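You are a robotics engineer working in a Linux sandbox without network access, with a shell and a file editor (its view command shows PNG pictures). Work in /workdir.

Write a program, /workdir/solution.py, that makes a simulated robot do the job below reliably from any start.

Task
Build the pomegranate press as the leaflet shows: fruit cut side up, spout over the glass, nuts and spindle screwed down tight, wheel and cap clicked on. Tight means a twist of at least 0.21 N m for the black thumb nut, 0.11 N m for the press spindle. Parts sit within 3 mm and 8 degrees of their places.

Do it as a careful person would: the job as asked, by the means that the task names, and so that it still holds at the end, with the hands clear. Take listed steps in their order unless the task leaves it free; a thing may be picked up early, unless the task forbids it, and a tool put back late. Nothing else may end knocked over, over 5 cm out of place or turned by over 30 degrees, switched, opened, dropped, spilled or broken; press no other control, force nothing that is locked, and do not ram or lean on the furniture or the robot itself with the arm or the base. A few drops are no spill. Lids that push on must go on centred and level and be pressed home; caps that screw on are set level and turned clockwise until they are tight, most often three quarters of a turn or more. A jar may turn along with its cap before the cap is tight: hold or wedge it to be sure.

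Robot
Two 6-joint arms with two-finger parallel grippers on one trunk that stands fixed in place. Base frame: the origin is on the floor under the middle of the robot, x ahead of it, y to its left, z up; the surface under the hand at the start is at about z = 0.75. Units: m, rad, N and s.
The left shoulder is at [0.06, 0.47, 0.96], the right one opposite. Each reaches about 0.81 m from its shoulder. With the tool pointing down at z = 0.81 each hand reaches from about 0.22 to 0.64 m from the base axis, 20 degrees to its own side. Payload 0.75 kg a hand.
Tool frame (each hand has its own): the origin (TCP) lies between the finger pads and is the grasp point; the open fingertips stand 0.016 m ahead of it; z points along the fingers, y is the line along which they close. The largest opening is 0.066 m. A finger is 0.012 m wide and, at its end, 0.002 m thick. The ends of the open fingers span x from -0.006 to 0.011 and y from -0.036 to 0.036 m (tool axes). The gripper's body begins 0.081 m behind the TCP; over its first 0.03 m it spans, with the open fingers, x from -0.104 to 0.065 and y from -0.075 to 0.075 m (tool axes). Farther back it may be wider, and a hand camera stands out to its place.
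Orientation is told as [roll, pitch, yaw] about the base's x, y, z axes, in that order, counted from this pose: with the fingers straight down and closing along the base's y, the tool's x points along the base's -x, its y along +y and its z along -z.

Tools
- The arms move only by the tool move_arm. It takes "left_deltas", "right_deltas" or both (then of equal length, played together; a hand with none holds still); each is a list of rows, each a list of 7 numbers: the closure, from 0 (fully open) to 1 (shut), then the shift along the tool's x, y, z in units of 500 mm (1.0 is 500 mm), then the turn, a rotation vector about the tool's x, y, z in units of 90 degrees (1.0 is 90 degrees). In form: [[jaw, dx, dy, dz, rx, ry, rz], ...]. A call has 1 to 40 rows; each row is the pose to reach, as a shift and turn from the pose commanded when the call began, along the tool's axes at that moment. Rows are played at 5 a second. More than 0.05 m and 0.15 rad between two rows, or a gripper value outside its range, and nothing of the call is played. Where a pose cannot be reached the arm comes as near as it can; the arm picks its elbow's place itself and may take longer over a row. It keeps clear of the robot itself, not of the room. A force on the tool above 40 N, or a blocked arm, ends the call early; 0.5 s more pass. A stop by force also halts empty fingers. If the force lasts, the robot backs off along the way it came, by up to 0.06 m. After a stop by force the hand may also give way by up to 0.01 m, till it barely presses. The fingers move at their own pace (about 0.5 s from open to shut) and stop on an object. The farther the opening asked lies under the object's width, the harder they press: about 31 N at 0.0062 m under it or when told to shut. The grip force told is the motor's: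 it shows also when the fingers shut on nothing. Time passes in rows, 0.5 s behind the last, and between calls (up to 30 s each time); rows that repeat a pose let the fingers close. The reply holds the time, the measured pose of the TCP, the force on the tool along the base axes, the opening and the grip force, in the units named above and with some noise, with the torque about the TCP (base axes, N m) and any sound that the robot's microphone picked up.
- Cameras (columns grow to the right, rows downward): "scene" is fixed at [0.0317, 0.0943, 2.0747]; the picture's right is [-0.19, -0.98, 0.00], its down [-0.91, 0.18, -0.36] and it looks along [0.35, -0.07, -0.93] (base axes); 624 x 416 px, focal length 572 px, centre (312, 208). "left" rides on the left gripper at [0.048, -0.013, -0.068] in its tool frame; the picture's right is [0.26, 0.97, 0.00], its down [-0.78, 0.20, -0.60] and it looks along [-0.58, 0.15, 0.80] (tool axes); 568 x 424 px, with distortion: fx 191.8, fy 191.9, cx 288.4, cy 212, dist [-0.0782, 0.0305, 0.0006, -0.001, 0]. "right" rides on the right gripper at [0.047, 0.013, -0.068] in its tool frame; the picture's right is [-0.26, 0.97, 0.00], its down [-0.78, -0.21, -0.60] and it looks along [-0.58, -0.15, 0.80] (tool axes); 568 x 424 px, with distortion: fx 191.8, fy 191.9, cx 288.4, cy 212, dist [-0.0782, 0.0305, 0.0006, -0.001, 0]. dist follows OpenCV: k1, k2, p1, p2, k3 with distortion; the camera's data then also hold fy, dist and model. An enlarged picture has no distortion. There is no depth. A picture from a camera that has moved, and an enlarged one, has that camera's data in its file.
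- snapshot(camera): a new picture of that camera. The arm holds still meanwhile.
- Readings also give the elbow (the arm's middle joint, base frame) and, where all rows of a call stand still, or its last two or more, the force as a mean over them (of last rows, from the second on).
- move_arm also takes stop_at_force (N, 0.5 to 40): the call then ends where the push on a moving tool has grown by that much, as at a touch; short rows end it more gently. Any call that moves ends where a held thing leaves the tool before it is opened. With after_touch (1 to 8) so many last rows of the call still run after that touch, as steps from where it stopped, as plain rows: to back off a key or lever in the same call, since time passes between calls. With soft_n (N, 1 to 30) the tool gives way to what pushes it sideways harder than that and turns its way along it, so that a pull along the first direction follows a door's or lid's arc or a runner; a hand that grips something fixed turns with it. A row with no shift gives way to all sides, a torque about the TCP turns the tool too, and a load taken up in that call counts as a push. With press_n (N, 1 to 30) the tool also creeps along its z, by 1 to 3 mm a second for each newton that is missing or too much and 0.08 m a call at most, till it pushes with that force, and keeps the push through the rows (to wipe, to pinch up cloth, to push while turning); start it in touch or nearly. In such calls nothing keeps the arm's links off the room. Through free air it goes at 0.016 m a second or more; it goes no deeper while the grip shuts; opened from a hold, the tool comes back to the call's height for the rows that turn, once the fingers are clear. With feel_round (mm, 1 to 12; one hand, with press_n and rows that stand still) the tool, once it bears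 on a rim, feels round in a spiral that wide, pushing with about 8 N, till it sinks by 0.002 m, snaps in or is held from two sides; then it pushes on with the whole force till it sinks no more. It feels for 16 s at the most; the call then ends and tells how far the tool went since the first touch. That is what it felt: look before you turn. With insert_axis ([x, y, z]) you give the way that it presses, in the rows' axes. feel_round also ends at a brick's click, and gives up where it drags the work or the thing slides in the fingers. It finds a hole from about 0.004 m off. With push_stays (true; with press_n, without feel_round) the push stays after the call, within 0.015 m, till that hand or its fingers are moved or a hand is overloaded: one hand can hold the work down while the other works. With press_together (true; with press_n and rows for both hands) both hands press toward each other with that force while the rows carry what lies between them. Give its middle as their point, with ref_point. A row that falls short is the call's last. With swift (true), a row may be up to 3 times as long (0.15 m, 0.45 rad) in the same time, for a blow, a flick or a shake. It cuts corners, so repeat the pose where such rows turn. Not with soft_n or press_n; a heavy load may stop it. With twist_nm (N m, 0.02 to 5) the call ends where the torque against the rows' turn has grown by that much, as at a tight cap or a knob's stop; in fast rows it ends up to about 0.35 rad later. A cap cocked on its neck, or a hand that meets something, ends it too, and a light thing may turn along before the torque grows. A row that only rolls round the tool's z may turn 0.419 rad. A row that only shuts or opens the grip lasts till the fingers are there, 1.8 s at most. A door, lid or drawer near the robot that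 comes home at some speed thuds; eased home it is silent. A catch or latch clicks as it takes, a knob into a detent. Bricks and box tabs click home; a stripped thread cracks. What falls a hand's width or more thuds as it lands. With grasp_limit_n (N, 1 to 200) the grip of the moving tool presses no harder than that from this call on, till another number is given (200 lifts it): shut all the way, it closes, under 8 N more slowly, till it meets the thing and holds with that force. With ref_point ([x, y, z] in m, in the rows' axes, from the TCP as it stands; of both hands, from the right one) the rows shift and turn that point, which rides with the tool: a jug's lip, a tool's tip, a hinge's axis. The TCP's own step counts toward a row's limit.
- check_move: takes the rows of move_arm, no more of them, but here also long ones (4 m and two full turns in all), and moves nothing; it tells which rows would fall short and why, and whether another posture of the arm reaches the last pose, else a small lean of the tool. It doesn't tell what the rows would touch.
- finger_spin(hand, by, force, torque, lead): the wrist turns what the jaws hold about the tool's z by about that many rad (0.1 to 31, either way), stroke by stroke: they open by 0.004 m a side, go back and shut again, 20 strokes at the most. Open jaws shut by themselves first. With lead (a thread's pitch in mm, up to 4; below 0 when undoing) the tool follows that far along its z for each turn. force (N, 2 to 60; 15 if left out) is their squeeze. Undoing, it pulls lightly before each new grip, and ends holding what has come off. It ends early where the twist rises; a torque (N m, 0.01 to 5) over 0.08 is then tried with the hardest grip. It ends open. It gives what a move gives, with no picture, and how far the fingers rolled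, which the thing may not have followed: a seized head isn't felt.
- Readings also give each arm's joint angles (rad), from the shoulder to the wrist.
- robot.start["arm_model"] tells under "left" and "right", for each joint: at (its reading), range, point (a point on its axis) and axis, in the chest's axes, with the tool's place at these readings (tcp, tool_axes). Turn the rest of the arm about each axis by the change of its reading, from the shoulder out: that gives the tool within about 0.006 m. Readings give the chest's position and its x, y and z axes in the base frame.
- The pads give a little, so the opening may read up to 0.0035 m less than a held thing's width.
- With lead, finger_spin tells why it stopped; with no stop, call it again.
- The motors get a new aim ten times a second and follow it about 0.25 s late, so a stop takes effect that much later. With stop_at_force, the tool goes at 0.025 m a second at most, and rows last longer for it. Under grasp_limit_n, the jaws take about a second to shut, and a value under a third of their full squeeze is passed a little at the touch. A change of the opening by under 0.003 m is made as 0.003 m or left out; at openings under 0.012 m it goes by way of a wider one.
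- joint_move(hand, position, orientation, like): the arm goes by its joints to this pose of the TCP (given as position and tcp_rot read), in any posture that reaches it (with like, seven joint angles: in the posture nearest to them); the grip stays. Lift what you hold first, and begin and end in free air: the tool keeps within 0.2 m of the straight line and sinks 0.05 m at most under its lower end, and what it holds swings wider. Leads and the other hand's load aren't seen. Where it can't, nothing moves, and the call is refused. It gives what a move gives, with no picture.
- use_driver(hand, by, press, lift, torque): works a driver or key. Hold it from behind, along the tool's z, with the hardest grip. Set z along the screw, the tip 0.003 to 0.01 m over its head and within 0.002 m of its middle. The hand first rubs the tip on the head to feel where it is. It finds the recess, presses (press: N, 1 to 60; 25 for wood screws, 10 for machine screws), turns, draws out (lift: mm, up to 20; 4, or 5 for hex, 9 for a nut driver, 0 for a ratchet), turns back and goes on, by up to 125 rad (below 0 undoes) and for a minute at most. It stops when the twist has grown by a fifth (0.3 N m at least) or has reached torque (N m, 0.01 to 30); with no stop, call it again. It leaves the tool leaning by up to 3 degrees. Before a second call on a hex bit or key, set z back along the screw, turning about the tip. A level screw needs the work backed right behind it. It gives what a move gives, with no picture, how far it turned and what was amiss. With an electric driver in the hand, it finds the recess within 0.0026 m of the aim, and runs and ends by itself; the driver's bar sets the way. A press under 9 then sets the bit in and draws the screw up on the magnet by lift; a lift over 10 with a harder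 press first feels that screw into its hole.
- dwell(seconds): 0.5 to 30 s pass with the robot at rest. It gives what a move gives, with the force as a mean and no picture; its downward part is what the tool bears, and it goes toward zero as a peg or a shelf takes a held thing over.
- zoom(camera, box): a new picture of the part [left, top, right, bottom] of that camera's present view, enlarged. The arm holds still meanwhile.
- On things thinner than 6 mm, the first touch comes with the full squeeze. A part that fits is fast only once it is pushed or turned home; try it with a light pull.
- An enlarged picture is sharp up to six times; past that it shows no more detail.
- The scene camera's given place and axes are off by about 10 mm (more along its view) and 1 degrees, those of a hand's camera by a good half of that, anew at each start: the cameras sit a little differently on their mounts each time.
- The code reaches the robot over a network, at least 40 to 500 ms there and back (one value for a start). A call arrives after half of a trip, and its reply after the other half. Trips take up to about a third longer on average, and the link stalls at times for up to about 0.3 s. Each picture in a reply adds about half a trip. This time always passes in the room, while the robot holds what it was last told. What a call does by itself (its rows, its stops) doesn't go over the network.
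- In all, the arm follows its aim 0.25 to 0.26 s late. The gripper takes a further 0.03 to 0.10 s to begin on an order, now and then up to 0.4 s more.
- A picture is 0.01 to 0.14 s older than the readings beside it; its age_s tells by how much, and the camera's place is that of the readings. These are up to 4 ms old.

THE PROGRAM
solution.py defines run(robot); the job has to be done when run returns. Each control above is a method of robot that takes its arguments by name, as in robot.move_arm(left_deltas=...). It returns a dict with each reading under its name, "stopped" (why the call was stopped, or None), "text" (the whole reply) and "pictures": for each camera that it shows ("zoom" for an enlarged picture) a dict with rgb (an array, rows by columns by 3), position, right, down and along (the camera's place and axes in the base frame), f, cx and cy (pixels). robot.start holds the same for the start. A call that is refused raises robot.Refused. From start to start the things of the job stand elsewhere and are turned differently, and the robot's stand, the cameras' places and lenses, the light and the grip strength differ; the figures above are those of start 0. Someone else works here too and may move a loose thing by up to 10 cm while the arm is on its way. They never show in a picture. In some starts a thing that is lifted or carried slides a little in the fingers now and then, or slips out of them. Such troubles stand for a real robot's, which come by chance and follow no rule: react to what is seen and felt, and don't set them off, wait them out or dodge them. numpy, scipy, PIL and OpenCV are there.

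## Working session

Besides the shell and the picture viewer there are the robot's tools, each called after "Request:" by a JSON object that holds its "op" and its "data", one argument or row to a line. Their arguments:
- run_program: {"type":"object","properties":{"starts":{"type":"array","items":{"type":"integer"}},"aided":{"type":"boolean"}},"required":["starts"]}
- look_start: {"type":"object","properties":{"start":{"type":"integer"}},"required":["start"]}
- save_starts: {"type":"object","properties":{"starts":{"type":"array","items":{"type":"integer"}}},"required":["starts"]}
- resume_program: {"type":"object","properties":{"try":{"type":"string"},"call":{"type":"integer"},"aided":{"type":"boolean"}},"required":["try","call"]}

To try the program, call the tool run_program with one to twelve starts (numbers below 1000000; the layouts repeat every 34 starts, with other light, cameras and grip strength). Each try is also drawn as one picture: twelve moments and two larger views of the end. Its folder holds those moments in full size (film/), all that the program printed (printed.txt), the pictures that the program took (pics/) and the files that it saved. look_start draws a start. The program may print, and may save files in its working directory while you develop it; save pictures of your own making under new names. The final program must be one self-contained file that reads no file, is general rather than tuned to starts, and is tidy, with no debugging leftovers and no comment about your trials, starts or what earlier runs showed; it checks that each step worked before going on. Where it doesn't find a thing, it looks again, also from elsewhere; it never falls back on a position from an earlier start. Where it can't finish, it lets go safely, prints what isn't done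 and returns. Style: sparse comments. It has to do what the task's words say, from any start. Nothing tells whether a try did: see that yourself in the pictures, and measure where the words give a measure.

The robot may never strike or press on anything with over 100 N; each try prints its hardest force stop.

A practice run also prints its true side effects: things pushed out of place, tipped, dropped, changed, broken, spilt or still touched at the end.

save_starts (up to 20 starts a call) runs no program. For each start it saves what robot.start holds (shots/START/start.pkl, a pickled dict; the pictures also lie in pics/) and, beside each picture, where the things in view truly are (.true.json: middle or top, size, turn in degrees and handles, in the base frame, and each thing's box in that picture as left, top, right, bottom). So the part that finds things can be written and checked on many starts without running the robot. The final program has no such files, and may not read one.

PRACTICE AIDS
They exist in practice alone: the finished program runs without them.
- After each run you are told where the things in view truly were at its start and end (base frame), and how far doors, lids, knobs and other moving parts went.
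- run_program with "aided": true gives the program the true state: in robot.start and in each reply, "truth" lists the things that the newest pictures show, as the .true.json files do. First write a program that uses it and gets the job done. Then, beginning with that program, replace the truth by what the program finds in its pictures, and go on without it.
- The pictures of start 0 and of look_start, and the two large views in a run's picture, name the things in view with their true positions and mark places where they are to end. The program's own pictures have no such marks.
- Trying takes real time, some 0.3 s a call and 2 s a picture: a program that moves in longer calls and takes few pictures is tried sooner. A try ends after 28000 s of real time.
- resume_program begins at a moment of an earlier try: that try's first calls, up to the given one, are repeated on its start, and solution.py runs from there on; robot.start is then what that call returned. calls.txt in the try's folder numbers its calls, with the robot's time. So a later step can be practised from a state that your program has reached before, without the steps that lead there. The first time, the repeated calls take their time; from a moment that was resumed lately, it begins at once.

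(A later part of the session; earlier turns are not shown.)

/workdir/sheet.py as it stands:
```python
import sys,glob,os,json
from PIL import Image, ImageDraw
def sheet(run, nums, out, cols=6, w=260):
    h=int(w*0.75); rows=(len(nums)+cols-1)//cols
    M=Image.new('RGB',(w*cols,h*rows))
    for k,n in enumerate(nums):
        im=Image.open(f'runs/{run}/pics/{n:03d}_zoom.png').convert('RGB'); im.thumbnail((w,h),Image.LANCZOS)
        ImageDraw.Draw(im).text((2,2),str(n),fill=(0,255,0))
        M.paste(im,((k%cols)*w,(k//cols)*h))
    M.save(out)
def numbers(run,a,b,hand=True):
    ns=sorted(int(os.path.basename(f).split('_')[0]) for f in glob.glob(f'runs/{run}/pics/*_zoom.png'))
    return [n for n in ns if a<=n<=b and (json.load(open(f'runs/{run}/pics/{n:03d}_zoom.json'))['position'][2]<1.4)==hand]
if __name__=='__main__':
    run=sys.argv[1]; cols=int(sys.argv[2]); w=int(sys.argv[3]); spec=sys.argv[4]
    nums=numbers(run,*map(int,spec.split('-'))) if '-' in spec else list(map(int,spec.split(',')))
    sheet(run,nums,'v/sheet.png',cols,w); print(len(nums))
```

```bash
cd /workdir && python - <<'EOF'
from sheet import *
ns=numbers('061_start166',1230,2000); print(ns)
sheet('061_start166',ns,'v/sheet.png',6,260)
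print(numbers('061_start166',1230,2000,False))
EOF
cat src/g_survey.py
```

```text
[1255, 1256, 1265, 1274, 1275, 1276, 1279, 1287, 1288, 1297, 1298, 1314, 1315, 1325, 1326, 1336, 1345, 1346, 1348, 1349, 1355, 1365, 1375, 1376, 1379, 1384, 1385, 1390, 1391, 1393, 1398, 1403, 1404, 1409, 1410, 1414, 1415, 1425, 1435, 1436]
[1259, 1260, 1261, 1262, 1291, 1292, 1293, 1294, 1318, 1319, 1320, 1321, 1330, 1331, 1332, 1333, 1339, 1340, 1341, 1342, 1359, 1360, 1361, 1362, 1369, 1370, 1371, 1372, 1418, 1419, 1420, 1421, 1429, 1430, 1431, 1432]


# ---------------------------------------------------------------- finding the things from above

AREA = np.array([(x, y, z) for x in (0.22, 0.85) for y in (-0.5, 0.64) for z in (TABLE, TABLE + 0.06)])


def overview(robot, camera, points=AREA, detail=0.9 * MM):
    """One large picture of the scene camera, pieced together from enlarged ones."""
    lens = camera.lens
    size, centre = np.array(lens["rgb"].shape[1::-1]), np.array([lens["cx"], lens["cy"]])
    local = apply(inv(camera.camera(None)[0]), points)
    pixels = np.clip(local[:, :2] / local[:, 2:] * lens["f"] + centre, 0, size)
    tile = size // np.clip(round(local[:, 2].mean() / lens["f"] / detail), 2, 6)
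    low = np.minimum(pixels.min(0).astype(int), size - tile)
    high = np.maximum(pixels.max(0).astype(int), low + tile)
    scale = size[0] / tile[0]
    whole = np.zeros((*((high - low) * scale).astype(int)[::-1], 3), np.uint8)
    steps = [np.linspace(a, b - t, math.ceil((b - a) / t)).astype(int) for a, b, t in zip(low, high, tile)]
    for corner in itertools.product(*steps):
        part = robot.zoom(camera="scene", box=[int(v) for v in (*corner, *(corner + tile))])["pictures"]["zoom"]
        gain = scale * lens["f"] / part["f"]
        shift = (centre - low) * scale - 0.5 - gain * (np.array([part["cx"], part["cy"]]) - 0.5)
        cv2.warpAffine(np.ascontiguousarray(part["rgb"][..., :3]), np.c_[np.eye(2) * gain, shift], whole.shape[1::-1],
                       whole, borderMode=cv2.BORDER_TRANSPARENT)
    cx, cy = (centre - low) * scale
    return View({"rgb": whole, "f": lens["f"] * scale, "cx": cx, "cy": cy}, camera.camera(None)[0])


class TopView:
    """A picture laid flat on the table, a millimetre to the pixel; rows run along x, columns along y."""

    def __init__(self, view):
        self.view, self.origin = view, AREA.min(0) - (0.03, 0.03, 0)
        self.size = ((np.ptp(AREA, axis=0)[1::-1] + 0.09) / MM).astype(int)
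        lens = np.array([[view.f, 0, view.centre[0]], [0, view.f, view.centre[1]], [0, 0, 1]])
        self.H = np.linalg.inv(lens @ inv(view.T)[:3] @ np.c_[[0, MM, 0, 0], [MM, 0, 0, 0], [*self.origin, 1]])
        self.rgb = self.flatten(view.smooth)
        shown = cv2.warpPerspective(np.ones(view.size[::-1], np.uint8), self.H, self.size) > 0
        r, g, b = np.moveaxis(np.log(self.rgb + 4), 2, 0)
        middle = shown & (g > np.percentile(g[shown], 80) - 0.8)
        middle[:100] = middle[450:] = False
        warmth, blush = (v - np.median(v[middle]) for v in (r - b, r - g))
        shine = g - np.median(g[middle])
        sun = np.clip(warmth - 0.1, 0, np.clip(2 * shine + 0.1, 0, 0.25))
        wood = shown & (abs(warmth - sun) < 0.22) & (abs(blush - 0.4 * sun) < 0.12) & (shine > -0.8)
        light = cv2.blur(g * wood, (121, 121)) / np.maximum(cv2.blur(wood * np.float32(1), (121, 121)), 1e-3)
        grey = warmth < -0.35
        self.colours = {"wood": wood, "grey": grey, "red": 2 * blush - warmth > 0.4, "any": shown,
                        "black": grey & (g < light - 0.15), "white": grey & (g > light + 0.2),
                        "steel": grey & (g > light - 0.7), "clear": (abs(warmth + 0.28) < 0.14) & (abs(blush + 0.14) < 0.08),
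                        "brass": (warmth > 0.1) & (blush < 0.1), "seeds": cv2.dilate(np.uint8(blush > 0.25), np.ones((7, 7))) > 0}
        self.edges, self.glare = oriented_edges(self.rgb), self.rgb[..., 0] > 235
        contours = cv2.findContours(cv2.morphologyEx(np.uint8(wood), cv2.MORPH_OPEN, np.ones((9, 9))),
                                    cv2.RETR_EXTERNAL, cv2.CHAIN_APPROX_SIMPLE)[0]
        table = cv2.fillConvexPoly(np.zeros(wood.shape, np.uint8), cv2.convexHull(max(contours, key=cv2.contourArea)), 1)
        self.inland = cv2.distanceTransform(np.pad(table, 1), cv2.DIST_L2, 5)[1:-1, 1:-1] * MM
        self.leaflet = self.pale_sheet()
        self.field = (self.inland > 0) & (cv2.dilate(np.uint8(self.leaflet), np.ones((9, 41))) == 0)
        self.field[int((0.78 - self.origin[0]) / MM):] = False

    def pale_sheet(self):
        """The cells of the leaflet, the one large pale thing at the back of the table."""
        pale = np.uint8(self.colours["grey"] & ~self.colours["black"] & (self.inland > 0))
        pale = cv2.morphologyEx(cv2.morphologyEx(pale, cv2.MORPH_CLOSE, np.ones((5, 5))), cv2.MORPH_OPEN, np.ones((5, 15)))
        pale[:int((0.6 - self.origin[0]) / MM)] = 0
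        contours = cv2.findContours(pale, cv2.RETR_EXTERNAL, cv2.CHAIN_APPROX_SIMPLE)[0]
        sheet = np.zeros_like(pale)
        for contour in contours:
            if cv2.contourArea(contour) > 2e4 and cv2.boundingRect(contour)[2] > 300:
                cv2.fillPoly(sheet, [contour], 1)
        sheet = cv2.morphologyEx(cv2.morphologyEx(sheet, cv2.MORPH_CLOSE, np.ones((3, 91))), cv2.MORPH_OPEN, np.ones((3, 101)))
        return cv2.dilate(sheet, np.ones((7, 15))) > 0

    def flatten(self, image):
        return cv2.warpPerspective(image, self.H, self.size, borderMode=cv2.BORDER_REPLICATE)

    def point(self, cell, height=0.0):
        """The point at this height over the table that is seen at a cell."""
        ground = self.origin + np.r_[cell, 0] * MM
        return ground + (self.view.eye - ground) * height / (self.view.eye[2] - TABLE)

    def cells(self, points):
        eye = self.view.eye
        ground = eye + (points - eye) * (eye[2] - TABLE) / (eye[2] - points[..., 2:])
        return (ground - self.origin)[..., :2] / MM

    def at_height(self, image, height):
        """Moves what an image shows at this height (mm) to the cells that lie right under it."""
        a, b = (self.cells(self.origin + np.array([k, k, height]) * MM)[::-1] for k in (0, 1))
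        return cv2.warpAffine(image, np.c_[np.diag(b - a), a], self.size, flags=cv2.INTER_LINEAR | cv2.WARP_INVERSE_MAP)

    def gain(self, height):
        return 1 / (1 - height * MM / (self.view.eye[2] - TABLE))

    def circles(self, radius, height):
        """For each cell, how well a level circle of this radius and height (mm) stands over it."""
        total = 0
        for k in range(48):
            dx, dy = heading(k * math.tau / 48)[:2] * radius * self.gain(height)
            total = total + np.roll(self.edges[(k + 1) // 2 % 12], (-round(dy), -round(dx)), (0, 1))
        return self.at_height(total / 48, height)

    def share(self, mask, inner, outer, height):
        """For each cell, the share of a level ring over it that is seen within a mask."""
        n = int(outer * self.gain(height)) + 1
        radius = np.hypot(*np.mgrid[-n:n + 1, -n:n + 1]) / self.gain(height)
        kernel = np.float32((radius >= inner) & (radius <= outer))
        return self.at_height(cv2.filter2D(np.float32(mask), -1, kernel / kernel.sum()), height)

    def likeness(self, name):
        rims, colour, *ring = LOOKS[name]
        return np.mean([self.circles(*rim) for rim in rims], 0) * np.minimum(0.15 + 1.2 * self.share(self.colours[colour], *ring), 1)

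    def peaks(self, image, count):
        image = image * self.field
        found = np.argwhere((image == maximum_filter(image, 15)) & (image > 0.3 * image.max()))
        return [(image[tuple(cell)], self.point(cell)) for cell in found[np.argsort(-image[tuple(found.T)])[:count]]]

    def cover(self, things, margin=3):
        """The cells at which these things are seen."""
        mask = np.zeros(self.size[::-1], np.uint8)
        for thing in things:
            for skin in thing.kind.skins:
                cv2.fillConvexPoly(mask, cv2.convexHull(np.int32(self.cells(apply(thing.T, skin))[:, ::-1])), 1)
        return cv2.dilate(mask, np.ones((2 * margin + 1,) * 2)) > 0

    def patches(self, mask, gaps=3, specks=5):
        """Middle cell, long and short side, direction and area of each patch of a mask, the largest first."""
        mask = cv2.morphologyEx(mask.astype(np.uint8), cv2.MORPH_CLOSE, np.ones((gaps, gaps)))
        mask = cv2.morphologyEx(mask, cv2.MORPH_OPEN, np.ones((specks, specks)))
        found = []
        for contour in cv2.findContours(mask, cv2.RETR_EXTERNAL, cv2.CHAIN_APPROX_SIMPLE)[0]:
            corners = cv2.boxPoints(cv2.minAreaRect(contour))[:, ::-1]
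            short, long = sorted((corners[1] - corners[0], corners[2] - corners[1]), key=norm)
            found.append((corners.mean(0), norm(long) * MM, norm(short) * MM, math.atan2(long[1], long[0]),
                          cv2.contourArea(contour) * MM ** 2))
        return sorted(found, key=lambda patch: -patch[4])

    def fit(self, shape, T, others=(), shift=2.0, turn=0.0):
        doubt = spread([shift, shift, 1.5], [0.1, 0.1, turn + 0.01])
        return refine([(self.view, [(t.kind.shape, t.T) for t in others])], shape, T, doubt, T, (3, 2, 1.5, 1, 1))


class Ground:
    """Tells how far points lie inside the table's edge, and how far from anything but bare table."""

    def __init__(self, top):
        bare = cv2.morphologyEx(np.uint8(top.colours["wood"] | top.glare), cv2.MORPH_CLOSE, np.ones((5, 5))) | (top.inland < 4 * MM)
        self.origin = top.origin
        self.maps = np.dstack([top.inland, cv2.distanceTransform(bare, cv2.DIST_L2, 5) * MM])[::2, ::2].copy()

    def __call__(self, points):
        cells = np.clip((points - self.origin)[:, :2] / (2 * MM), 0, np.array(self.maps.shape[:2]) - 1).astype(int)
        return self.maps[cells[:, 0], cells[:, 1]].T


# Rims (radius, height) of each round thing; then its colour and the ring (radii, height) that has this colour.
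LOOKS = {
    "pan": ([(46, 19.5), (43.2, 19.5)], "steel", 8, 36, 4),
    "basket": ([(34, 49.5), (30.6, 49.5)], "steel", 31, 33.5, 50),
    "disc": ([(29, 8.5)], "white", 7, 27, 9),
    "fruit": ([(28.2, 27)], "seeds", 8, 22, 26),
    "wheel": ([(29.3, 13), (29.3, 5), (4.5, 19)], "black", 8, 26, 13),
    "plate": ([(29, 5), (29, 0), (9, 29.5)], "black", 0, 26, 6),
    "strainer": ([(24.6, 21.5), (16.4, 16)], "steel", 0, 24, 18),
    "nut": ([(16, 15.5), (4.5, 15.5)], "black", 6, 14, 16),
    "cap": ([(10.5, 11.9), (10.4, 0)], "red", 0, 8, 12),
    "glass": ([(19.8, 41.5), (20, 0), (17, 7.3)], "clear", 0, 15, 20),
    "washer": ([(12, 3.5), (4.6, 3.5)], "brass", 6, 11, 4),
    "column": ([(9.5, 139.5), (4.6, 139.5)], "steel", 5, 9, 140),
    "bush": ([(13, 25.5), (6.6, 25.5)], "red", 15, 30, 14),
    "upturned strainer": ([(24.5, 10), (14, 22)], "grey", 0, 24, 12),
    "upturned fruit": ([(28.2, 2), (28, 9)], "red", 0, 24, 18),
    "upturned nut": ([(16, 10.7), (4.5, 16)], "black", 6, 14, 12),
    "upturned cap": ([(10.4, 14.7), (10.4, 3)], "red", 0, 8, 15),
}


def find_base(top):
    fits = []
    for cell, long, short, direction, _ in top.patches(top.colours["red"]):
        if 0.12 < short and long < 0.4:
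            for yaw in direction + np.arange(4) * math.pi / 2:
                prior = frame(top.point(cell, 0.02) - 0.02 * UP, rz(yaw)) @ frame((0, 0.025, 0))
                doubt = np.c_[spread([12, 12, 0], [0, 0, 5])[:, [0, 1, 5]],
                              np.r_[unit(prior[:3, 3] - top.view.eye) * 0.02, 0, 0, 0], spread(0, 0.7)[:, 3:5]]
                fits.append(locate([(top.view, ())], BASE, prior, doubt))
    best = max(fits, key=lambda fit: fit.merit, default=None)
    return best if best and best.score > 0.3 else None


def find_rack(top):
    """Finds the rack by the washers, the tops of the columns and the holder on it."""
    marks = [(top.circles(12, 21.5), RACK_SEATS["washer"]), (top.circles(13, 33.5) + top.circles(6.8, 34), [HOLDER]),
             ((top.circles(9.5, 149.5) + top.circles(4.5, 149.5)) / 2, RACK_SEATS["column"])]
    marks = [(cv2.dilate(image, np.ones((2, 2)), anchor=(0, 0))[::2, ::2], seats) for image, seats in marks]
    options = []
    for yaw in np.arange(0, 360, 1.5) * DEG:
        total = sum(np.roll(image, -np.round(rz(yaw)[:2] @ seat / 2).astype(int), (0, 1)) for image, seats in marks for seat in seats)
        options.append((total.max(), frame(top.point(2 * np.array(np.unravel_index(total.argmax(), total.shape))), rz(yaw))))
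    fits = [top.fit(LOADED_RACK, T, turn=1.5) for _, T in sorted(options, key=lambda option: -option[0])[:6]]
    return max(fits, key=lambda fit: fit.score)


def turned_to(top, point, colour, marks):
    """The upright pose at a point that lays the most of these marks (mm) on a colour."""
    poses = [frame(point, rz(yaw)) for yaw in np.arange(0, 360, 2) * DEG]
    cells = [np.clip(top.cells(apply(T, np.array(marks) * MM)), 0, top.size[::-1] - 1).astype(int) for T in poses]
    hits = np.array([top.colours[colour][tuple(c.T)].mean() for c in cells])
    hits = sum(np.roll(hits, k) for k in range(-2, 3)) / 5
    return poses[hits.argmax()], hits.max()


def find_standing(top, name, others, deck):
    """Upright poses at which a thing of this name may stand, on the table or on a deck's board, with a rating of each."""
    kind, found, floor = KINDS[name], [], 0 if deck is None else deck.kind.room[0, 7]
    shown = top.at_height(np.float32(~top.cover([t for t in others if t.name != "rack" and t is not deck], 0)), kind.top / MM / 2)
    for likeness, point in top.peaks(top.at_height(top.likeness("bush" if name == "crossbar" else name) * shown, floor / MM), 6):
        if deck is not None and distances(point[None] + floor / 2 * UP, deck.obstacles()[:1])[0] > 0:
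            continue
        point = point + floor * UP
        T, backing = frame(point), 1.0
        if name == "crossbar":
            T, backing = turned_to(top, point, "red", [(s * x, y, 14) for s in (-1, 1) for x in (25, 40, 55, 84) for y in (-10, 10)])
        elif name == "pan":
            T, _ = turned_to(top, point, "grey", [(x, -y, 10) for y in range(52, 80, 4) for x in (-6, 0, 6)])
        fit = top.fit(kind.shape, T, others, turn=2.0 if kind.symmetry else 0.0)
        found.append((backing * math.sqrt(max(likeness, 0) * fit.score), level(fit.T, point[2])))
    return found


def find_lying(top, name, others):
    """Matches of a long metal thing that lies where none of the others is, the best first."""
    kind, image = KINDS[name], top.view.steeliness(0.7)
    broad = cv2.erode(np.uint8(top.colours["grey"] & top.field & ~top.cover(others)), np.ones((33, 33)))
    field = np.uint8(top.field & (cv2.dilate(broad, np.ones((65, 65))) == 0))
    image[cv2.warpPerspective(field, top.H, top.view.size, flags=cv2.WARP_INVERSE_MAP) == 0] = -0.5
    for thing in others:
        for skin in thing.kind.skins if thing.name != "rack" else ():
            cv2.fillConvexPoly(image, cv2.convexHull(np.int32(top.view.pixels(apply(thing.T, skin)))), -0.5)
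    flat = top.flatten(np.maximum(image, 0))
    spots = cv2.blur(flat, (15, 15)) - 2 * cv2.blur(flat, (75, 75))
    fits = []
    for _, point in top.peaks(top.at_height(spots, 15), 4):
        for yaw in np.arange(4) * math.pi / 2:
            centre = [*point[:2], TABLE + kind.width / 2 + 2 * MM, yaw, 5 * DEG]
            fits.append(match_metal([(top.view, image)], kind, centre, [9 * MM, 9 * MM, 2 * MM, 0.6, 5 * DEG], 6))
    fits = [fit for fit in fits if fit.score > 0.33 and apply(fit.T, kind.skin)[:, 2].min() > TABLE - 9 * MM]
    return sorted(fits, key=lambda fit: -fit.score)


def find_fallen(top, thing, others):
    """The pose of a round thing that lies on its side: where it lay before, or at a spot of its colour."""
    kind, blockers = thing.kind, [(t.kind.shape, t.T) for t in others]
    if thing.T is None:
        mask = top.colours["red" if thing.name == "cap" else "grey"] & top.field & ~top.cover(others)
        inner, outer, height = np.array([min(kind.radius, kind.top / 2), math.hypot(kind.radius, kind.top / 2), kind.radius]) / MM
        spots = top.share(mask, 0, inner, height) - 1.5 * top.share(mask, outer + 2, outer + 12, height)
        starts = [(point, np.arange(12) * math.tau / 12) for share, point in top.peaks(spots, 3) if share > 0.25]
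    else:
        starts = [(thing.middle, [bearing(thing.T)])] if lies(thing.T) else []
    fits = [locate_fallen(top.view, blockers, kind, *start) for start in starts]
    log(f"  fallen {thing.name} {[(round(fit.score, 2), fit.count, fit.T[:2, 3] * 1e3) for fit in fits]}")  #DBG
    return sorted((fit for fit in fits if fit.score > (0.35 if thing.name == "glass" else 0.43)), key=lambda fit: -fit.score)


def survey(top, wanted, known, deck=None, patience=1):
    """Finds things like the wanted ones, the plainest first, apart from each other and from the known ones.

    A place that has proved empty `patience` times is passed over.
    """
    found, names = [], [thing.name for thing in wanted]
    options = [(rating, name, T) for name in sorted({name for t in wanted for name in t.guises} & {*LOOKS, "crossbar"})
               for rating, T in find_standing(top, name, known, deck)]
    for thing in wanted:
        if thing.T is not None and not lies(thing.T):
            fit = top.fit(thing.kind.shape, thing.T, known, turn=2.0 if thing.kind.symmetry else 0.0)
            options += [(0.31, thing.name, level(fit.T, thing.T[2, 3]))] if fit.score > 0.45 else []

    def familiar(name, T):
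        return any(t.name == name and t.T is not None and norm(offset(t.T, T)[:2]) < 7 * MM for t in wanted)

    def wanting(new):
        misses = sum(norm(new.middle - point) < 0.015 for t in wanted if t.name == new.name for point in t.mirages)
        return sum(t.name == new.name for t in found) < names.count(new.name) and misses < patience

    for rating, name, T in sorted(options, key=lambda option: -option[0] - 0.1 * familiar(*option[1:])):
        thing = Thing(name, T)
        others = np.vstack([t.obstacles() for t in known + found])
        free = distances(apply(T, thing.kind.skin * (0.7, 0.7, 0) + (0, 0, 0.008)), others).min() > 0
        if rating > (0.18 if thing.name == "glass" else 0.3) and free and wanting(thing):
            if not familiar(name, T):  #DBG
                log(f"found {name} {rating:.2f} {T[:2, 3] * 1e3}")  #DBG
            found.append(thing)
    for old in sorted(wanted, key=lambda t: (t.name in RODS, t.name == "column")):
        if old.name in RODS + ROLLERS and sum(t.name == old.name for t in found) < names.count(old.name):
            fits = find_lying(top, old.name, known + found) if old.name in RODS else find_fallen(top, old, known + found)
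            found += [thing for thing in (Thing(old.name, fit.T) for fit in fits) if wanting(thing)][:1]
            if fits and not familiar(old.name, fits[0].T):  #DBG
                log(f"found lying {old.name} {fits[0].score:.2f} {fits[0].T[:3, 3] * 1e3} tilt {tilt_of(fits[0].T) / DEG:.0f}")  #DBG
    return found


def find_clutter(top, things):
    """Obstacles for the leaflet, which leans back, and for whatever else is on the table."""
    rows = []
    if top.leaflet.any():
        x, y = top.origin[:2, None] + np.array(np.nonzero(top.leaflet)) * MM
        foot = y[x < x.min() + 0.04]
        rows += [[x.min() + 0.155 + 0.2 * h, (foot.min() + foot.max()) / 2, 0.15, np.ptp(foot) / 2, 0, 0, 0, TABLE + h + 0.1, 1, 0]
                 for h in (0, 0.1, 0.2)]
    plain = top.colours["wood"] | top.glare | top.cover(things, 6)
    plain |= cv2.dilate(np.uint8(top.leaflet), np.ones((21, 61))) > 0
    strange = np.uint8(top.colours["any"] & (top.inland > 6 * MM) & ~plain)
    strange = cv2.morphologyEx(cv2.morphologyEx(strange, cv2.MORPH_CLOSE, np.ones((7, 7))), cv2.MORPH_OPEN, np.ones((11, 11)))
    for row in range(0, int((0.8 - top.origin[0]) / MM), 50):
        for y, x, width, length, _ in cv2.connectedComponentsWithStats(strange[row:row + 50])[2][1:]:
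            middle = top.point((row + x + length / 2, y + width / 2))
            rows.append([*middle[:2], length * MM / 2, width * MM / 2, 0, 0, 0, TABLE + min(0.05, width * MM + 0.01), 1, 0])
    return np.array(rows).reshape(-1, 10)
```

View /workdir/v/sheet.png

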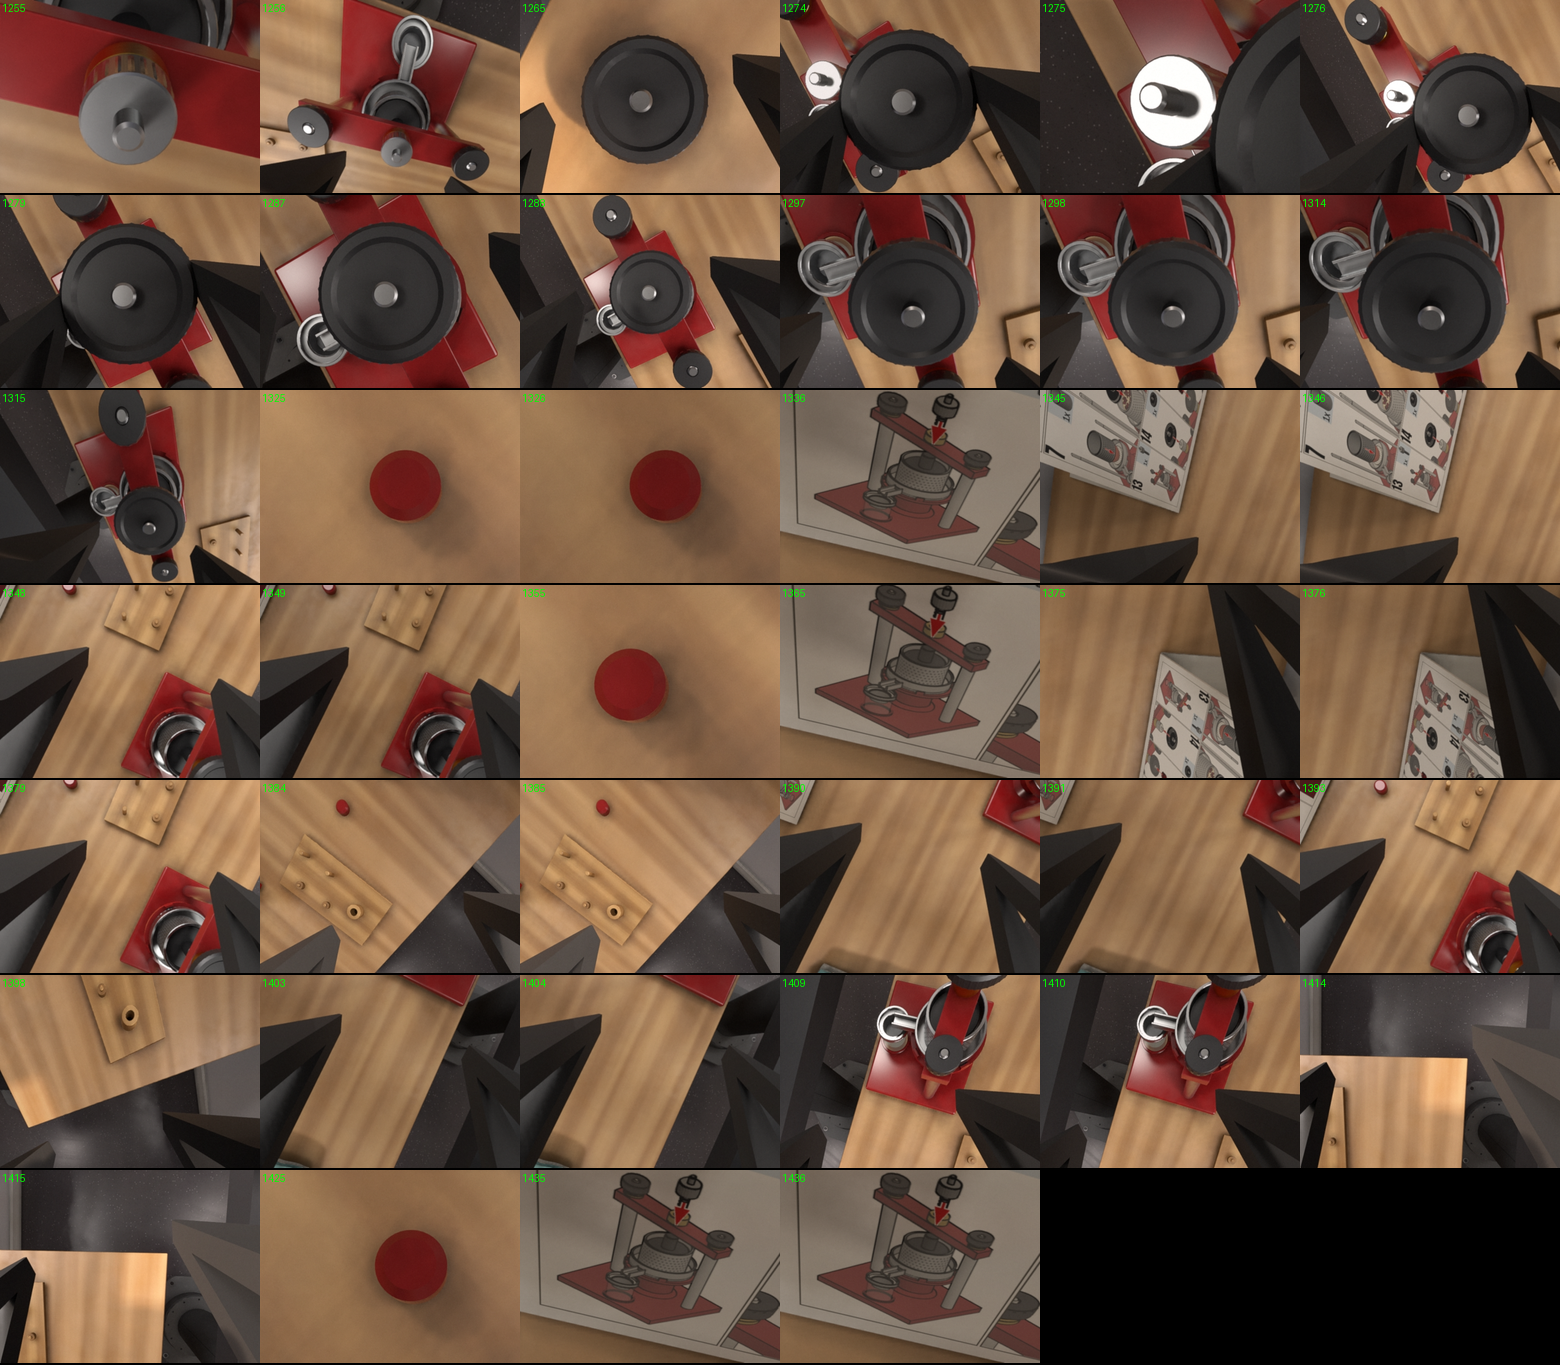

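View /workdir/runs/061_start166/film.png

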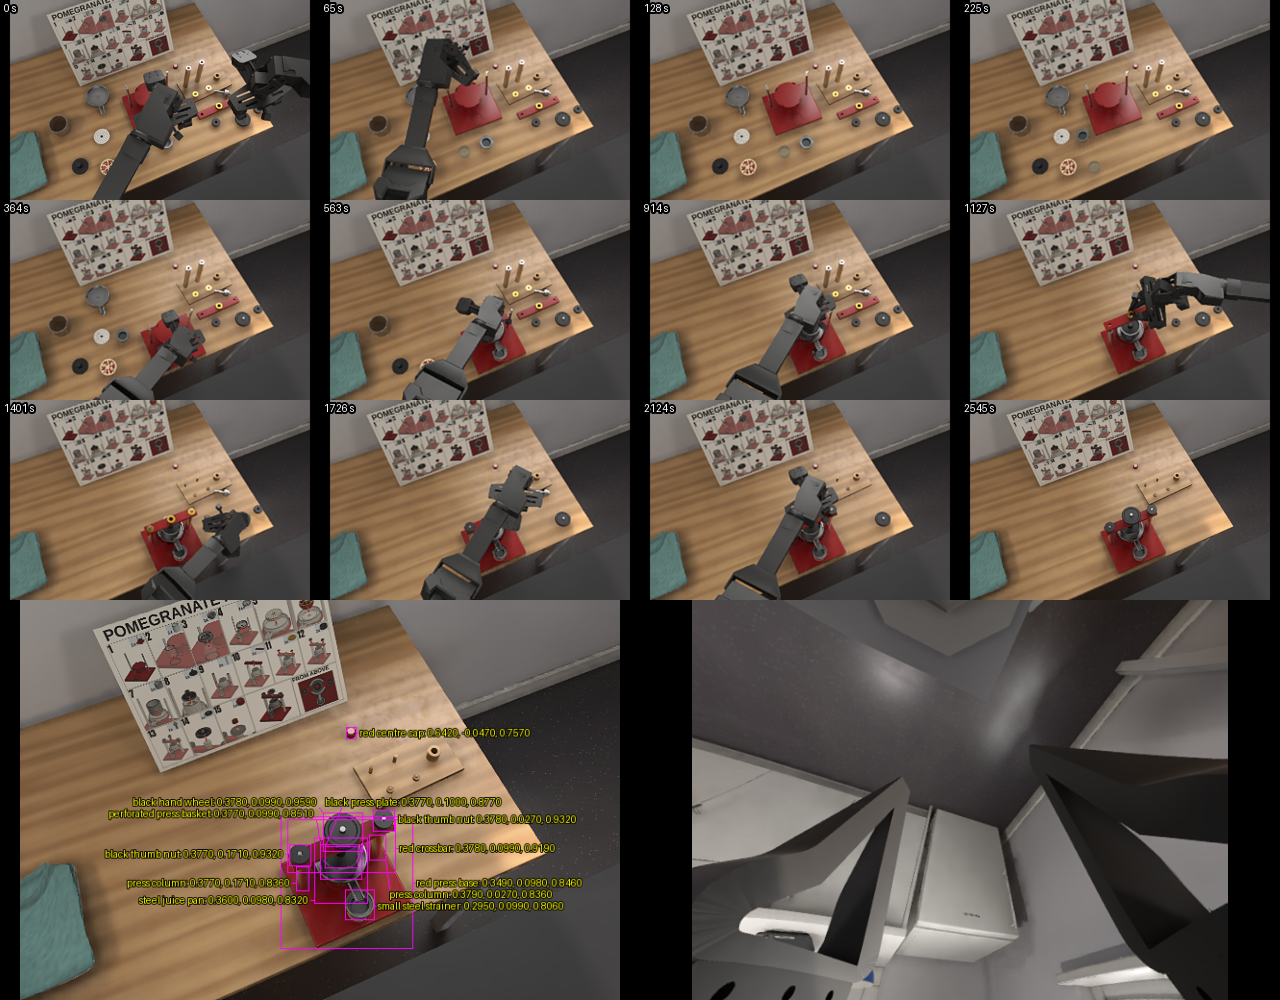

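```bash
cd /workdir && cat src/d_vision.py
```

```text
# ---------------------------------------------------------------- fitting shapes to pictures

class View:
    """An undistorted picture, the pose of its camera and the colour gradients in it."""

    def __init__(self, picture, T):
        self.rgb, self.T, self.f = np.asarray(picture["rgb"])[..., :3], T, picture["f"]
        self.centre = np.array([picture["cx"], picture["cy"]]) - 0.5
        self.size = np.array(self.rgb.shape[1::-1])
        self.smooth = cv2.GaussianBlur(self.rgb.astype(np.float32), (0, 0), 1.0)
        self.gx, self.gy = gradients(self.smooth)
        self.grain = max(1.0, 2.5 * float(np.median(np.sqrt((self.gx ** 2 + self.gy ** 2).sum(2)))))
        self.maps = {}

    @property
    def eye(self):
        return self.T[:3, 3]

    def halved(self):
        cx, cy = (self.centre + 0.5) / 2
        rgb = cv2.resize(self.rgb, None, fx=0.5, fy=0.5, interpolation=cv2.INTER_AREA)
        return View({"rgb": rgb, "f": self.f / 2, "cx": cx, "cy": cy}, self.T)

    def pixels(self, points):
        local = apply(inv(self.T), points)
        return local[..., :2] / np.maximum(local[..., 2:], 1e-3) * self.f + self.centre

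    def steeliness(self, blur):
        """For each pixel: 1 on bright metal, -1 on warm colours like the table's, 0 on dark grey."""
        r, g, b = np.moveaxis(np.log(cv2.GaussianBlur(self.smooth, (0, 0), blur) + 4), 2, 0)
        wood = (r - b > 0.35) & (r - g < 0.5)
        warmth, light = (np.median((r - b)[wood]), np.median(g[wood])) if wood.mean() > 0.02 else (0.7, np.median(g))
        grey = np.clip((warmth - r + b - 0.1) / 0.4, 0, 1)
        return np.float32(grey * np.clip((g - light + 0.9) / 0.4, 0, 1) - 1 + grey)

    def ray(self, pixel):
        return unit(self.T[:3, :3] @ np.r_[(pixel - self.centre) / self.f, 1])

    def inside(self, pixels, margin=3):
        return ((pixels >= margin) & (pixels < self.size - 1 - margin)).all(-1)

    def linearise(self, points, tangents):
        """Pixels, edge normals, and how far each edge moves along its normal when its point moves."""
        local = apply(inv(self.T), points)
        slope = local[:, :2] / local[:, 2:]
        along = tangents @ self.T[:3, :3]
        along = unit(along[:, :2] - slope * along[:, 2:])
        normals = np.c_[-along[:, 1], along[:, 0]]
        gain = np.c_[normals, -(normals * slope).sum(1)] * self.f / local[:, 2:]
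        return slope * self.f + self.centre, normals, gain @ self.T[:3, :3].T

    def nearest_edges(self, pixels, normals, width):
        """Distance along each normal to the likeliest edge, and how well that edge supports the point."""
        steps = np.arange(-int(2.5 * width) - 2, int(2.5 * width) + 3)
        along = np.c_[normals[:, 1], -normals[:, 0]]
        gx = gy = 0
        for slide in (-2, 0, 2):
            at = ((pixels + slide * along)[:, None] + steps[:, None] * normals[:, None]).astype(np.float32)
            gx = gx + cv2.remap(self.gx, at, None, cv2.INTER_LINEAR) / 3
            gy = gy + cv2.remap(self.gy, at, None, cv2.INTER_LINEAR) / 3
        nx, ny = normals[:, 0, None, None], normals[:, 1, None, None]
        across, askew = norm(gx * nx + gy * ny), norm(gx * ny - gy * nx)[:, 1:-1]
        before, peak, after = across[:, :-2], across[:, 1:-1], across[:, 2:]
        place = steps[1:-1] + np.clip(0.5 * (after - before) / np.maximum(2 * peak - before - after, 1e-6), -1, 1)
        support = peak ** 2 / (peak ** 2 + self.grain ** 2 + (3 * askew) ** 2) * ((peak >= before) & (peak > after))
        support *= np.exp(-0.5 * (place / width) ** 2)
        best = np.arange(len(pixels)), support.argmax(1)
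        return place[best], support[best]

    def edge_maps(self, shrink):
        """For each of twelve directions, how much each pixel of the shrunk picture lies on such an edge."""
        if shrink not in self.maps:
            small = cv2.resize(self.smooth, None, fx=1 / shrink, fy=1 / shrink, interpolation=cv2.INTER_AREA)
            self.maps[shrink] = oriented_edges(small)
        return self.maps[shrink]


def gradients(image):
    return cv2.Sobel(image, cv2.CV_32F, 1, 0, scale=0.125), cv2.Sobel(image, cv2.CV_32F, 0, 1, scale=0.125)


def oriented_edges(image):
    gx, gy = gradients(image)
    xx, yy, xy = (gx * gx).sum(2), (gy * gy).sum(2), (gx * gy).sum(2)
    grain = max(1.0, 9 * float(np.median(xx + yy)))
    maps = []
    for a in np.arange(12) * math.pi / 12:
        c, s = math.cos(a), math.sin(a)
        across = np.maximum(c * c * xx + s * s * yy + 2 * c * s * xy, 0)
        crest = across / (cv2.dilate(across, np.ones((3, 3))) + 1e-6)
        strength = across / (across + grain + 6 * np.maximum(xx + yy - across, 0)) * np.sqrt(crest)
        maps.append(strength - 0.6 * cv2.blur(strength, (9, 9)))
    return maps


def outline(view, shape, T, blockers=(), spacing=7.0, margin=3):
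    """The points of a shape's edges that the view shows, and their tangents, in the shape's frame."""
    eye = apply(inv(T), view.eye)
    depth = max((apply(T, shape.middle) - view.eye) @ view.T[:3, 2], 0.04)
    points, tangents = shape.edges(eye, spacing * depth / view.f)
    outer = apply(T, points)
    keep = view.inside(view.pixels(outer), margin) & ((outer - view.eye) @ view.T[:3, 2] > 0.02)
    keep &= np.abs((unit(points - eye) * tangents).sum(1)) < 0.96
    points, tangents = points[keep], tangents[keep]
    for other, pose in [(shape, T), *blockers]:
        keep = ~other.hides(apply(inv(pose) @ T, points), apply(inv(pose), view.eye))
        points, tangents = points[keep], tangents[keep]
    return points, tangents


class Fit:
    """A pose, the share of its outline found in the pictures, and what the pictures tell about it."""

    def __init__(self, T, score=0.0, count=0, info=np.zeros((6, 6)), pull=np.zeros(6), surprise=0.0):
        self.T, self.score, self.count, self.info, self.pull, self.surprise = T, score, count, info, pull, surprise

    @property
    def merit(self):
        return self.score - 0.002 * self.surprise


def refine(sights, shape, prior, doubt, T, widths=(4, 3, 2, 2, 1.3, 1, 1)):
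    """Pulls a shape's pose onto the edges in the sights, which are pairs of a view and what may block it."""
    u = np.linalg.lstsq(doubt, offset(prior, T), rcond=1e-6)[0]
    for k, width in enumerate(widths):
        T = nudged(prior, doubt @ u)
        if k % 4 == 0:
            outlines = [outline(view, shape, T, blockers) for view, blockers in sights]
        info, pull, supports = np.zeros((6, 6)), np.zeros(6), []
        for (view, _), (points, tangents) in zip(sights, outlines):
            if len(points) < 8:
                continue
            outer = apply(T, points)
            pixels, normals, gain = view.linearise(outer, tangents @ T[:3, :3].T)
            gap, support = view.nearest_edges(pixels, normals, width)
            J = np.c_[gain, np.cross(outer - T[:3, 3], gain)]
            weight = support / max(1.0, support.sum() / 40) / (0.7 * width) ** 2
            info += J.T @ (J * weight[:, None])
            pull += J.T @ (gap * weight)
            supports.append(support)
        if not supports:
            return Fit(T)
        step = np.linalg.solve(doubt.T @ info @ doubt + np.eye(len(u)), doubt.T @ pull - u)
        u = u + step
    supports = np.concatenate(supports)
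    return Fit(nudged(prior, doubt @ u), supports.mean(), len(supports), info, pull - info @ doubt @ step, u @ u)


def guesses(view, blockers, shape, prior, doubt, count):
    """Slides the outline over the picture, for a spread of poses, and returns the poses that match best."""
    points, tangents = outline(view, shape, prior, blockers, 10)
    if len(points) < 8:
        return []
    outer = apply(prior, points)
    base = view.pixels(outer)
    flow = np.stack([view.pixels(apply(nudged(prior, d * 0.01), points)) - base for d in doubt.T], -1) * 100
    slide = flow.mean(0)
    warp = (flow - slide).reshape(-1, flow.shape[2])
    _, sizes, modes = np.linalg.svd(warp / math.sqrt(len(points)), full_matrices=False)
    reach = 3 * norm(slide).max()
    shrink = int(np.clip(max(reach / 25, sizes[0] / 2), 2, 4))
    span = int(min(reach, 260) / shrink) + 2
    maps = [cv2.copyMakeBorder(m, *[2 * span] * 4, cv2.BORDER_CONSTANT, value=0.1) for m in view.edge_maps(shrink)]
    counts = np.minimum((2.2 * sizes[:3] / (1.3 * shrink)).astype(int), (6, 2, 1)[:len(sizes)])
    grid = np.stack(np.mgrid[-span:span + 1, -span:span + 1][::-1], -1) * shrink
    steer = slide.T @ np.linalg.inv(slide @ slide.T + np.eye(2))
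    found = []
    for index in itertools.product(*[range(-n, n + 1) for n in counts]):
        u = (np.array(index) * 2.2 / (counts + 0.5)) @ modes[:len(counts)]
        u = u - steer @ (slide @ u)
        T = nudged(prior, doubt @ u)
        pixels, normals, _ = view.linearise(apply(T, points), tangents @ T[:3, :3].T)
        pixels = np.clip(pixels, -shrink * (span - 1), view.size + shrink * (span - 3))
        bins = np.round(np.arctan2(normals[:, 1], normals[:, 0]) / math.pi * 12).astype(int) % 12
        total = np.zeros(grid.shape[:2], np.float32)
        for (x, y), b in zip(np.round((pixels + 0.5) / shrink - 0.5).astype(int) + span, bins):
            total += maps[b][y:y + 2 * span + 1, x:x + 2 * span + 1]
        trials = u + grid @ steer.T
        total = total / len(points) - 0.002 * (trials ** 2).sum(-1)
        peaks = np.argwhere(total == maximum_filter(total, 5))
        for y, x in peaks[np.argsort(-total[tuple(peaks.T)])[:count]]:
            found.append((total[y, x], nudged(prior, doubt @ trials[y, x])))
    return [T for _, T in sorted(found, key=lambda item: -item[0])[:count]]


def locate(sights, shape, prior, doubt, count=4):
    """Finds a shape near its prior pose; doubt is the square root of that pose's covariance."""
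    starts = [prior] + [T for view, blockers in sights for T in guesses(view, blockers, shape, prior, doubt, count)]
    best = max((refine(sights, shape, prior, doubt, T) for T in starts), key=lambda fit: fit.merit)
    return refine(sights, shape, prior, doubt, best.T, (1.5, 1, 1))


def locate_in_depth(sights, shape, prior, doubt, steps):
    """Like locate, from starts that lie so many mm nearer to the camera."""
    nearer = unit(sights[0][0].eye - prior[:3, 3])
    return max((locate(sights, shape, shifted(prior, d * MM * nearer), doubt) for d in steps), key=lambda fit: fit.score)


def locate_widely(view, blockers, shape, prior, doubt, levels=2):
    """Like locate, but also tries what is found in coarser pictures."""
    fits = [locate([(view, blockers)], shape, prior, doubt, 8)]
    if levels:
        rough = locate_widely(view.halved(), blockers, shape, prior, doubt, levels - 1).T
        starts = [rough] + guesses(view, blockers, shape, rough, doubt / 4, 4)
        fits += [refine([(view, blockers)], shape, prior, doubt, T) for T in starts]
    return max(fits, key=lambda fit: fit.merit)


def lying(point, yaw, slope, kind):
    """The pose of a long thing whose grip is at the point, its top end toward yaw and raised by the slope."""
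    return frame(point, rz(yaw) @ ry(math.pi / 2 - slope)) @ frame((0, 0, -kind.at))


def locate_fallen(view, blockers, kind, point, yaws):
    """Finds a round thing that lies on its side near a point, its top end toward one of these yaws."""
    middle, fits = np.r_[point[:2], TABLE + kind.radius], []
    for yaw in yaws:
        T = lying(middle, yaw, 0, kind) @ frame((0, 0, kind.at - kind.top / 2))
        fits.append(locate([(view, blockers)], kind.shape, T, lever(middle, T[:3, 3]) @ spread([5, 5, 1.5], [0.2, 0.2, 8])))
    return max(fits, key=lambda fit: fit.score)


def locate_tumbled(sights, kind, point):
    """Poses at any slant near a point that all three sights bear out, those with the most outline found first."""
    def near(sight, T, shift, turn):
        doubt = spread(shift, [turn, turn, turn * bool(kind.symmetry)], T[:3, :3])
        return locate([sight], kind.shape, T, lever(apply(T, kind.top / 2 * UP), T[:3, 3]) @ doubt, 2)

    attitudes, found = [rz(2.4 * k) @ ry(math.acos(1 - k / 25)) for k in range(51)], []
    for sight in sights:
        fits = [near(sight, frame(point, R) @ frame(-kind.top / 2 * UP), 18, 10) for R in attitudes]
        for fit in sorted(fits, key=lambda fit: -fit.score ** 2 * fit.count)[:8]:
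            checks = [fit]
            for other, play in zip(sights * 2, (8, 8, 4, 2, 2, 2)):
                checks.append(near(other, checks[-1].T, play, play))
            if all(check.score > 0.4 for check in checks[-3:]):
                found.append((sum(check.score ** 2 * check.count for check in checks[-3:]), checks[-1].T))
    return [T for _, T in sorted(found, key=lambda item: -item[0])]


def match_metal(sights, kind, centre, sigma, rounds=9):
    """Lays a turned metal thing's silhouette on images of steeliness. Its place is: grip point, yaw and slope."""
    inner, outer = [], []
    for *_, radius, _, low, high in kind.room:
        for z in np.arange(low + MM, high, 2 * MM):
            inner += [(z, u * (radius - 2 * MM)) for u in np.linspace(-1, 1, int(radius / MM / 2.5) + 1)]
            outer += [(z, side * (radius + 1.5 * MM)) for side in (-1, 1)]
        outer += [(z, side * (radius - 4 * MM)) for z in (low - 2.5 * MM, high + 2.5 * MM) for side in (-1, 1)] * 2
    along, across = np.array(inner + outer).T - [[kind.at], [0]]
    weights = np.r_[np.full(len(inner), 0.5 / len(inner)), np.full(len(outer), -0.5 / len(outer))]
    random, mean, cover = np.random.default_rng(0), np.array(centre, float), np.diag(np.square(sigma))
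    for _ in range(rounds):
        trials = random.multivariate_normal(mean, cover, 1500)
        yaw, slope = trials[:, 3:].T
        axis = np.c_[np.cos(yaw) * np.cos(slope), np.sin(yaw) * np.cos(slope), np.sin(slope)]
        scores = 0
        for view, image in sights:
            side = unit(np.cross(axis, trials[:, :3] - view.eye))
            pixels = view.pixels(trials[:, None, :3] + along[:, None] * axis[:, None] + across[:, None] * side[:, None])
            scores = scores + cv2.remap(image, np.float32(pixels), None, cv2.INTER_LINEAR) @ weights / len(sights)
        best = np.argsort(0.004 * np.square((trials - centre) / sigma).sum(1) - scores)[:40]
        if np.ptp(trials[best, 3]) > 2:
            best = best[abs(wrap(trials[best, 3] - trials[best[0], 3])) < 0.6]
            trials[best, 3] = trials[best[0], 3] + wrap(trials[best, 3] - trials[best[0], 3])
        mean = trials[best].mean(0)
        scatter = trials[best] - mean
        cover = 1.5 * scatter.T @ scatter / len(best) + 0.05 * cover
    return Fit(lying(mean[:3], *mean[3:], kind), float(scores[best[0]]))
```

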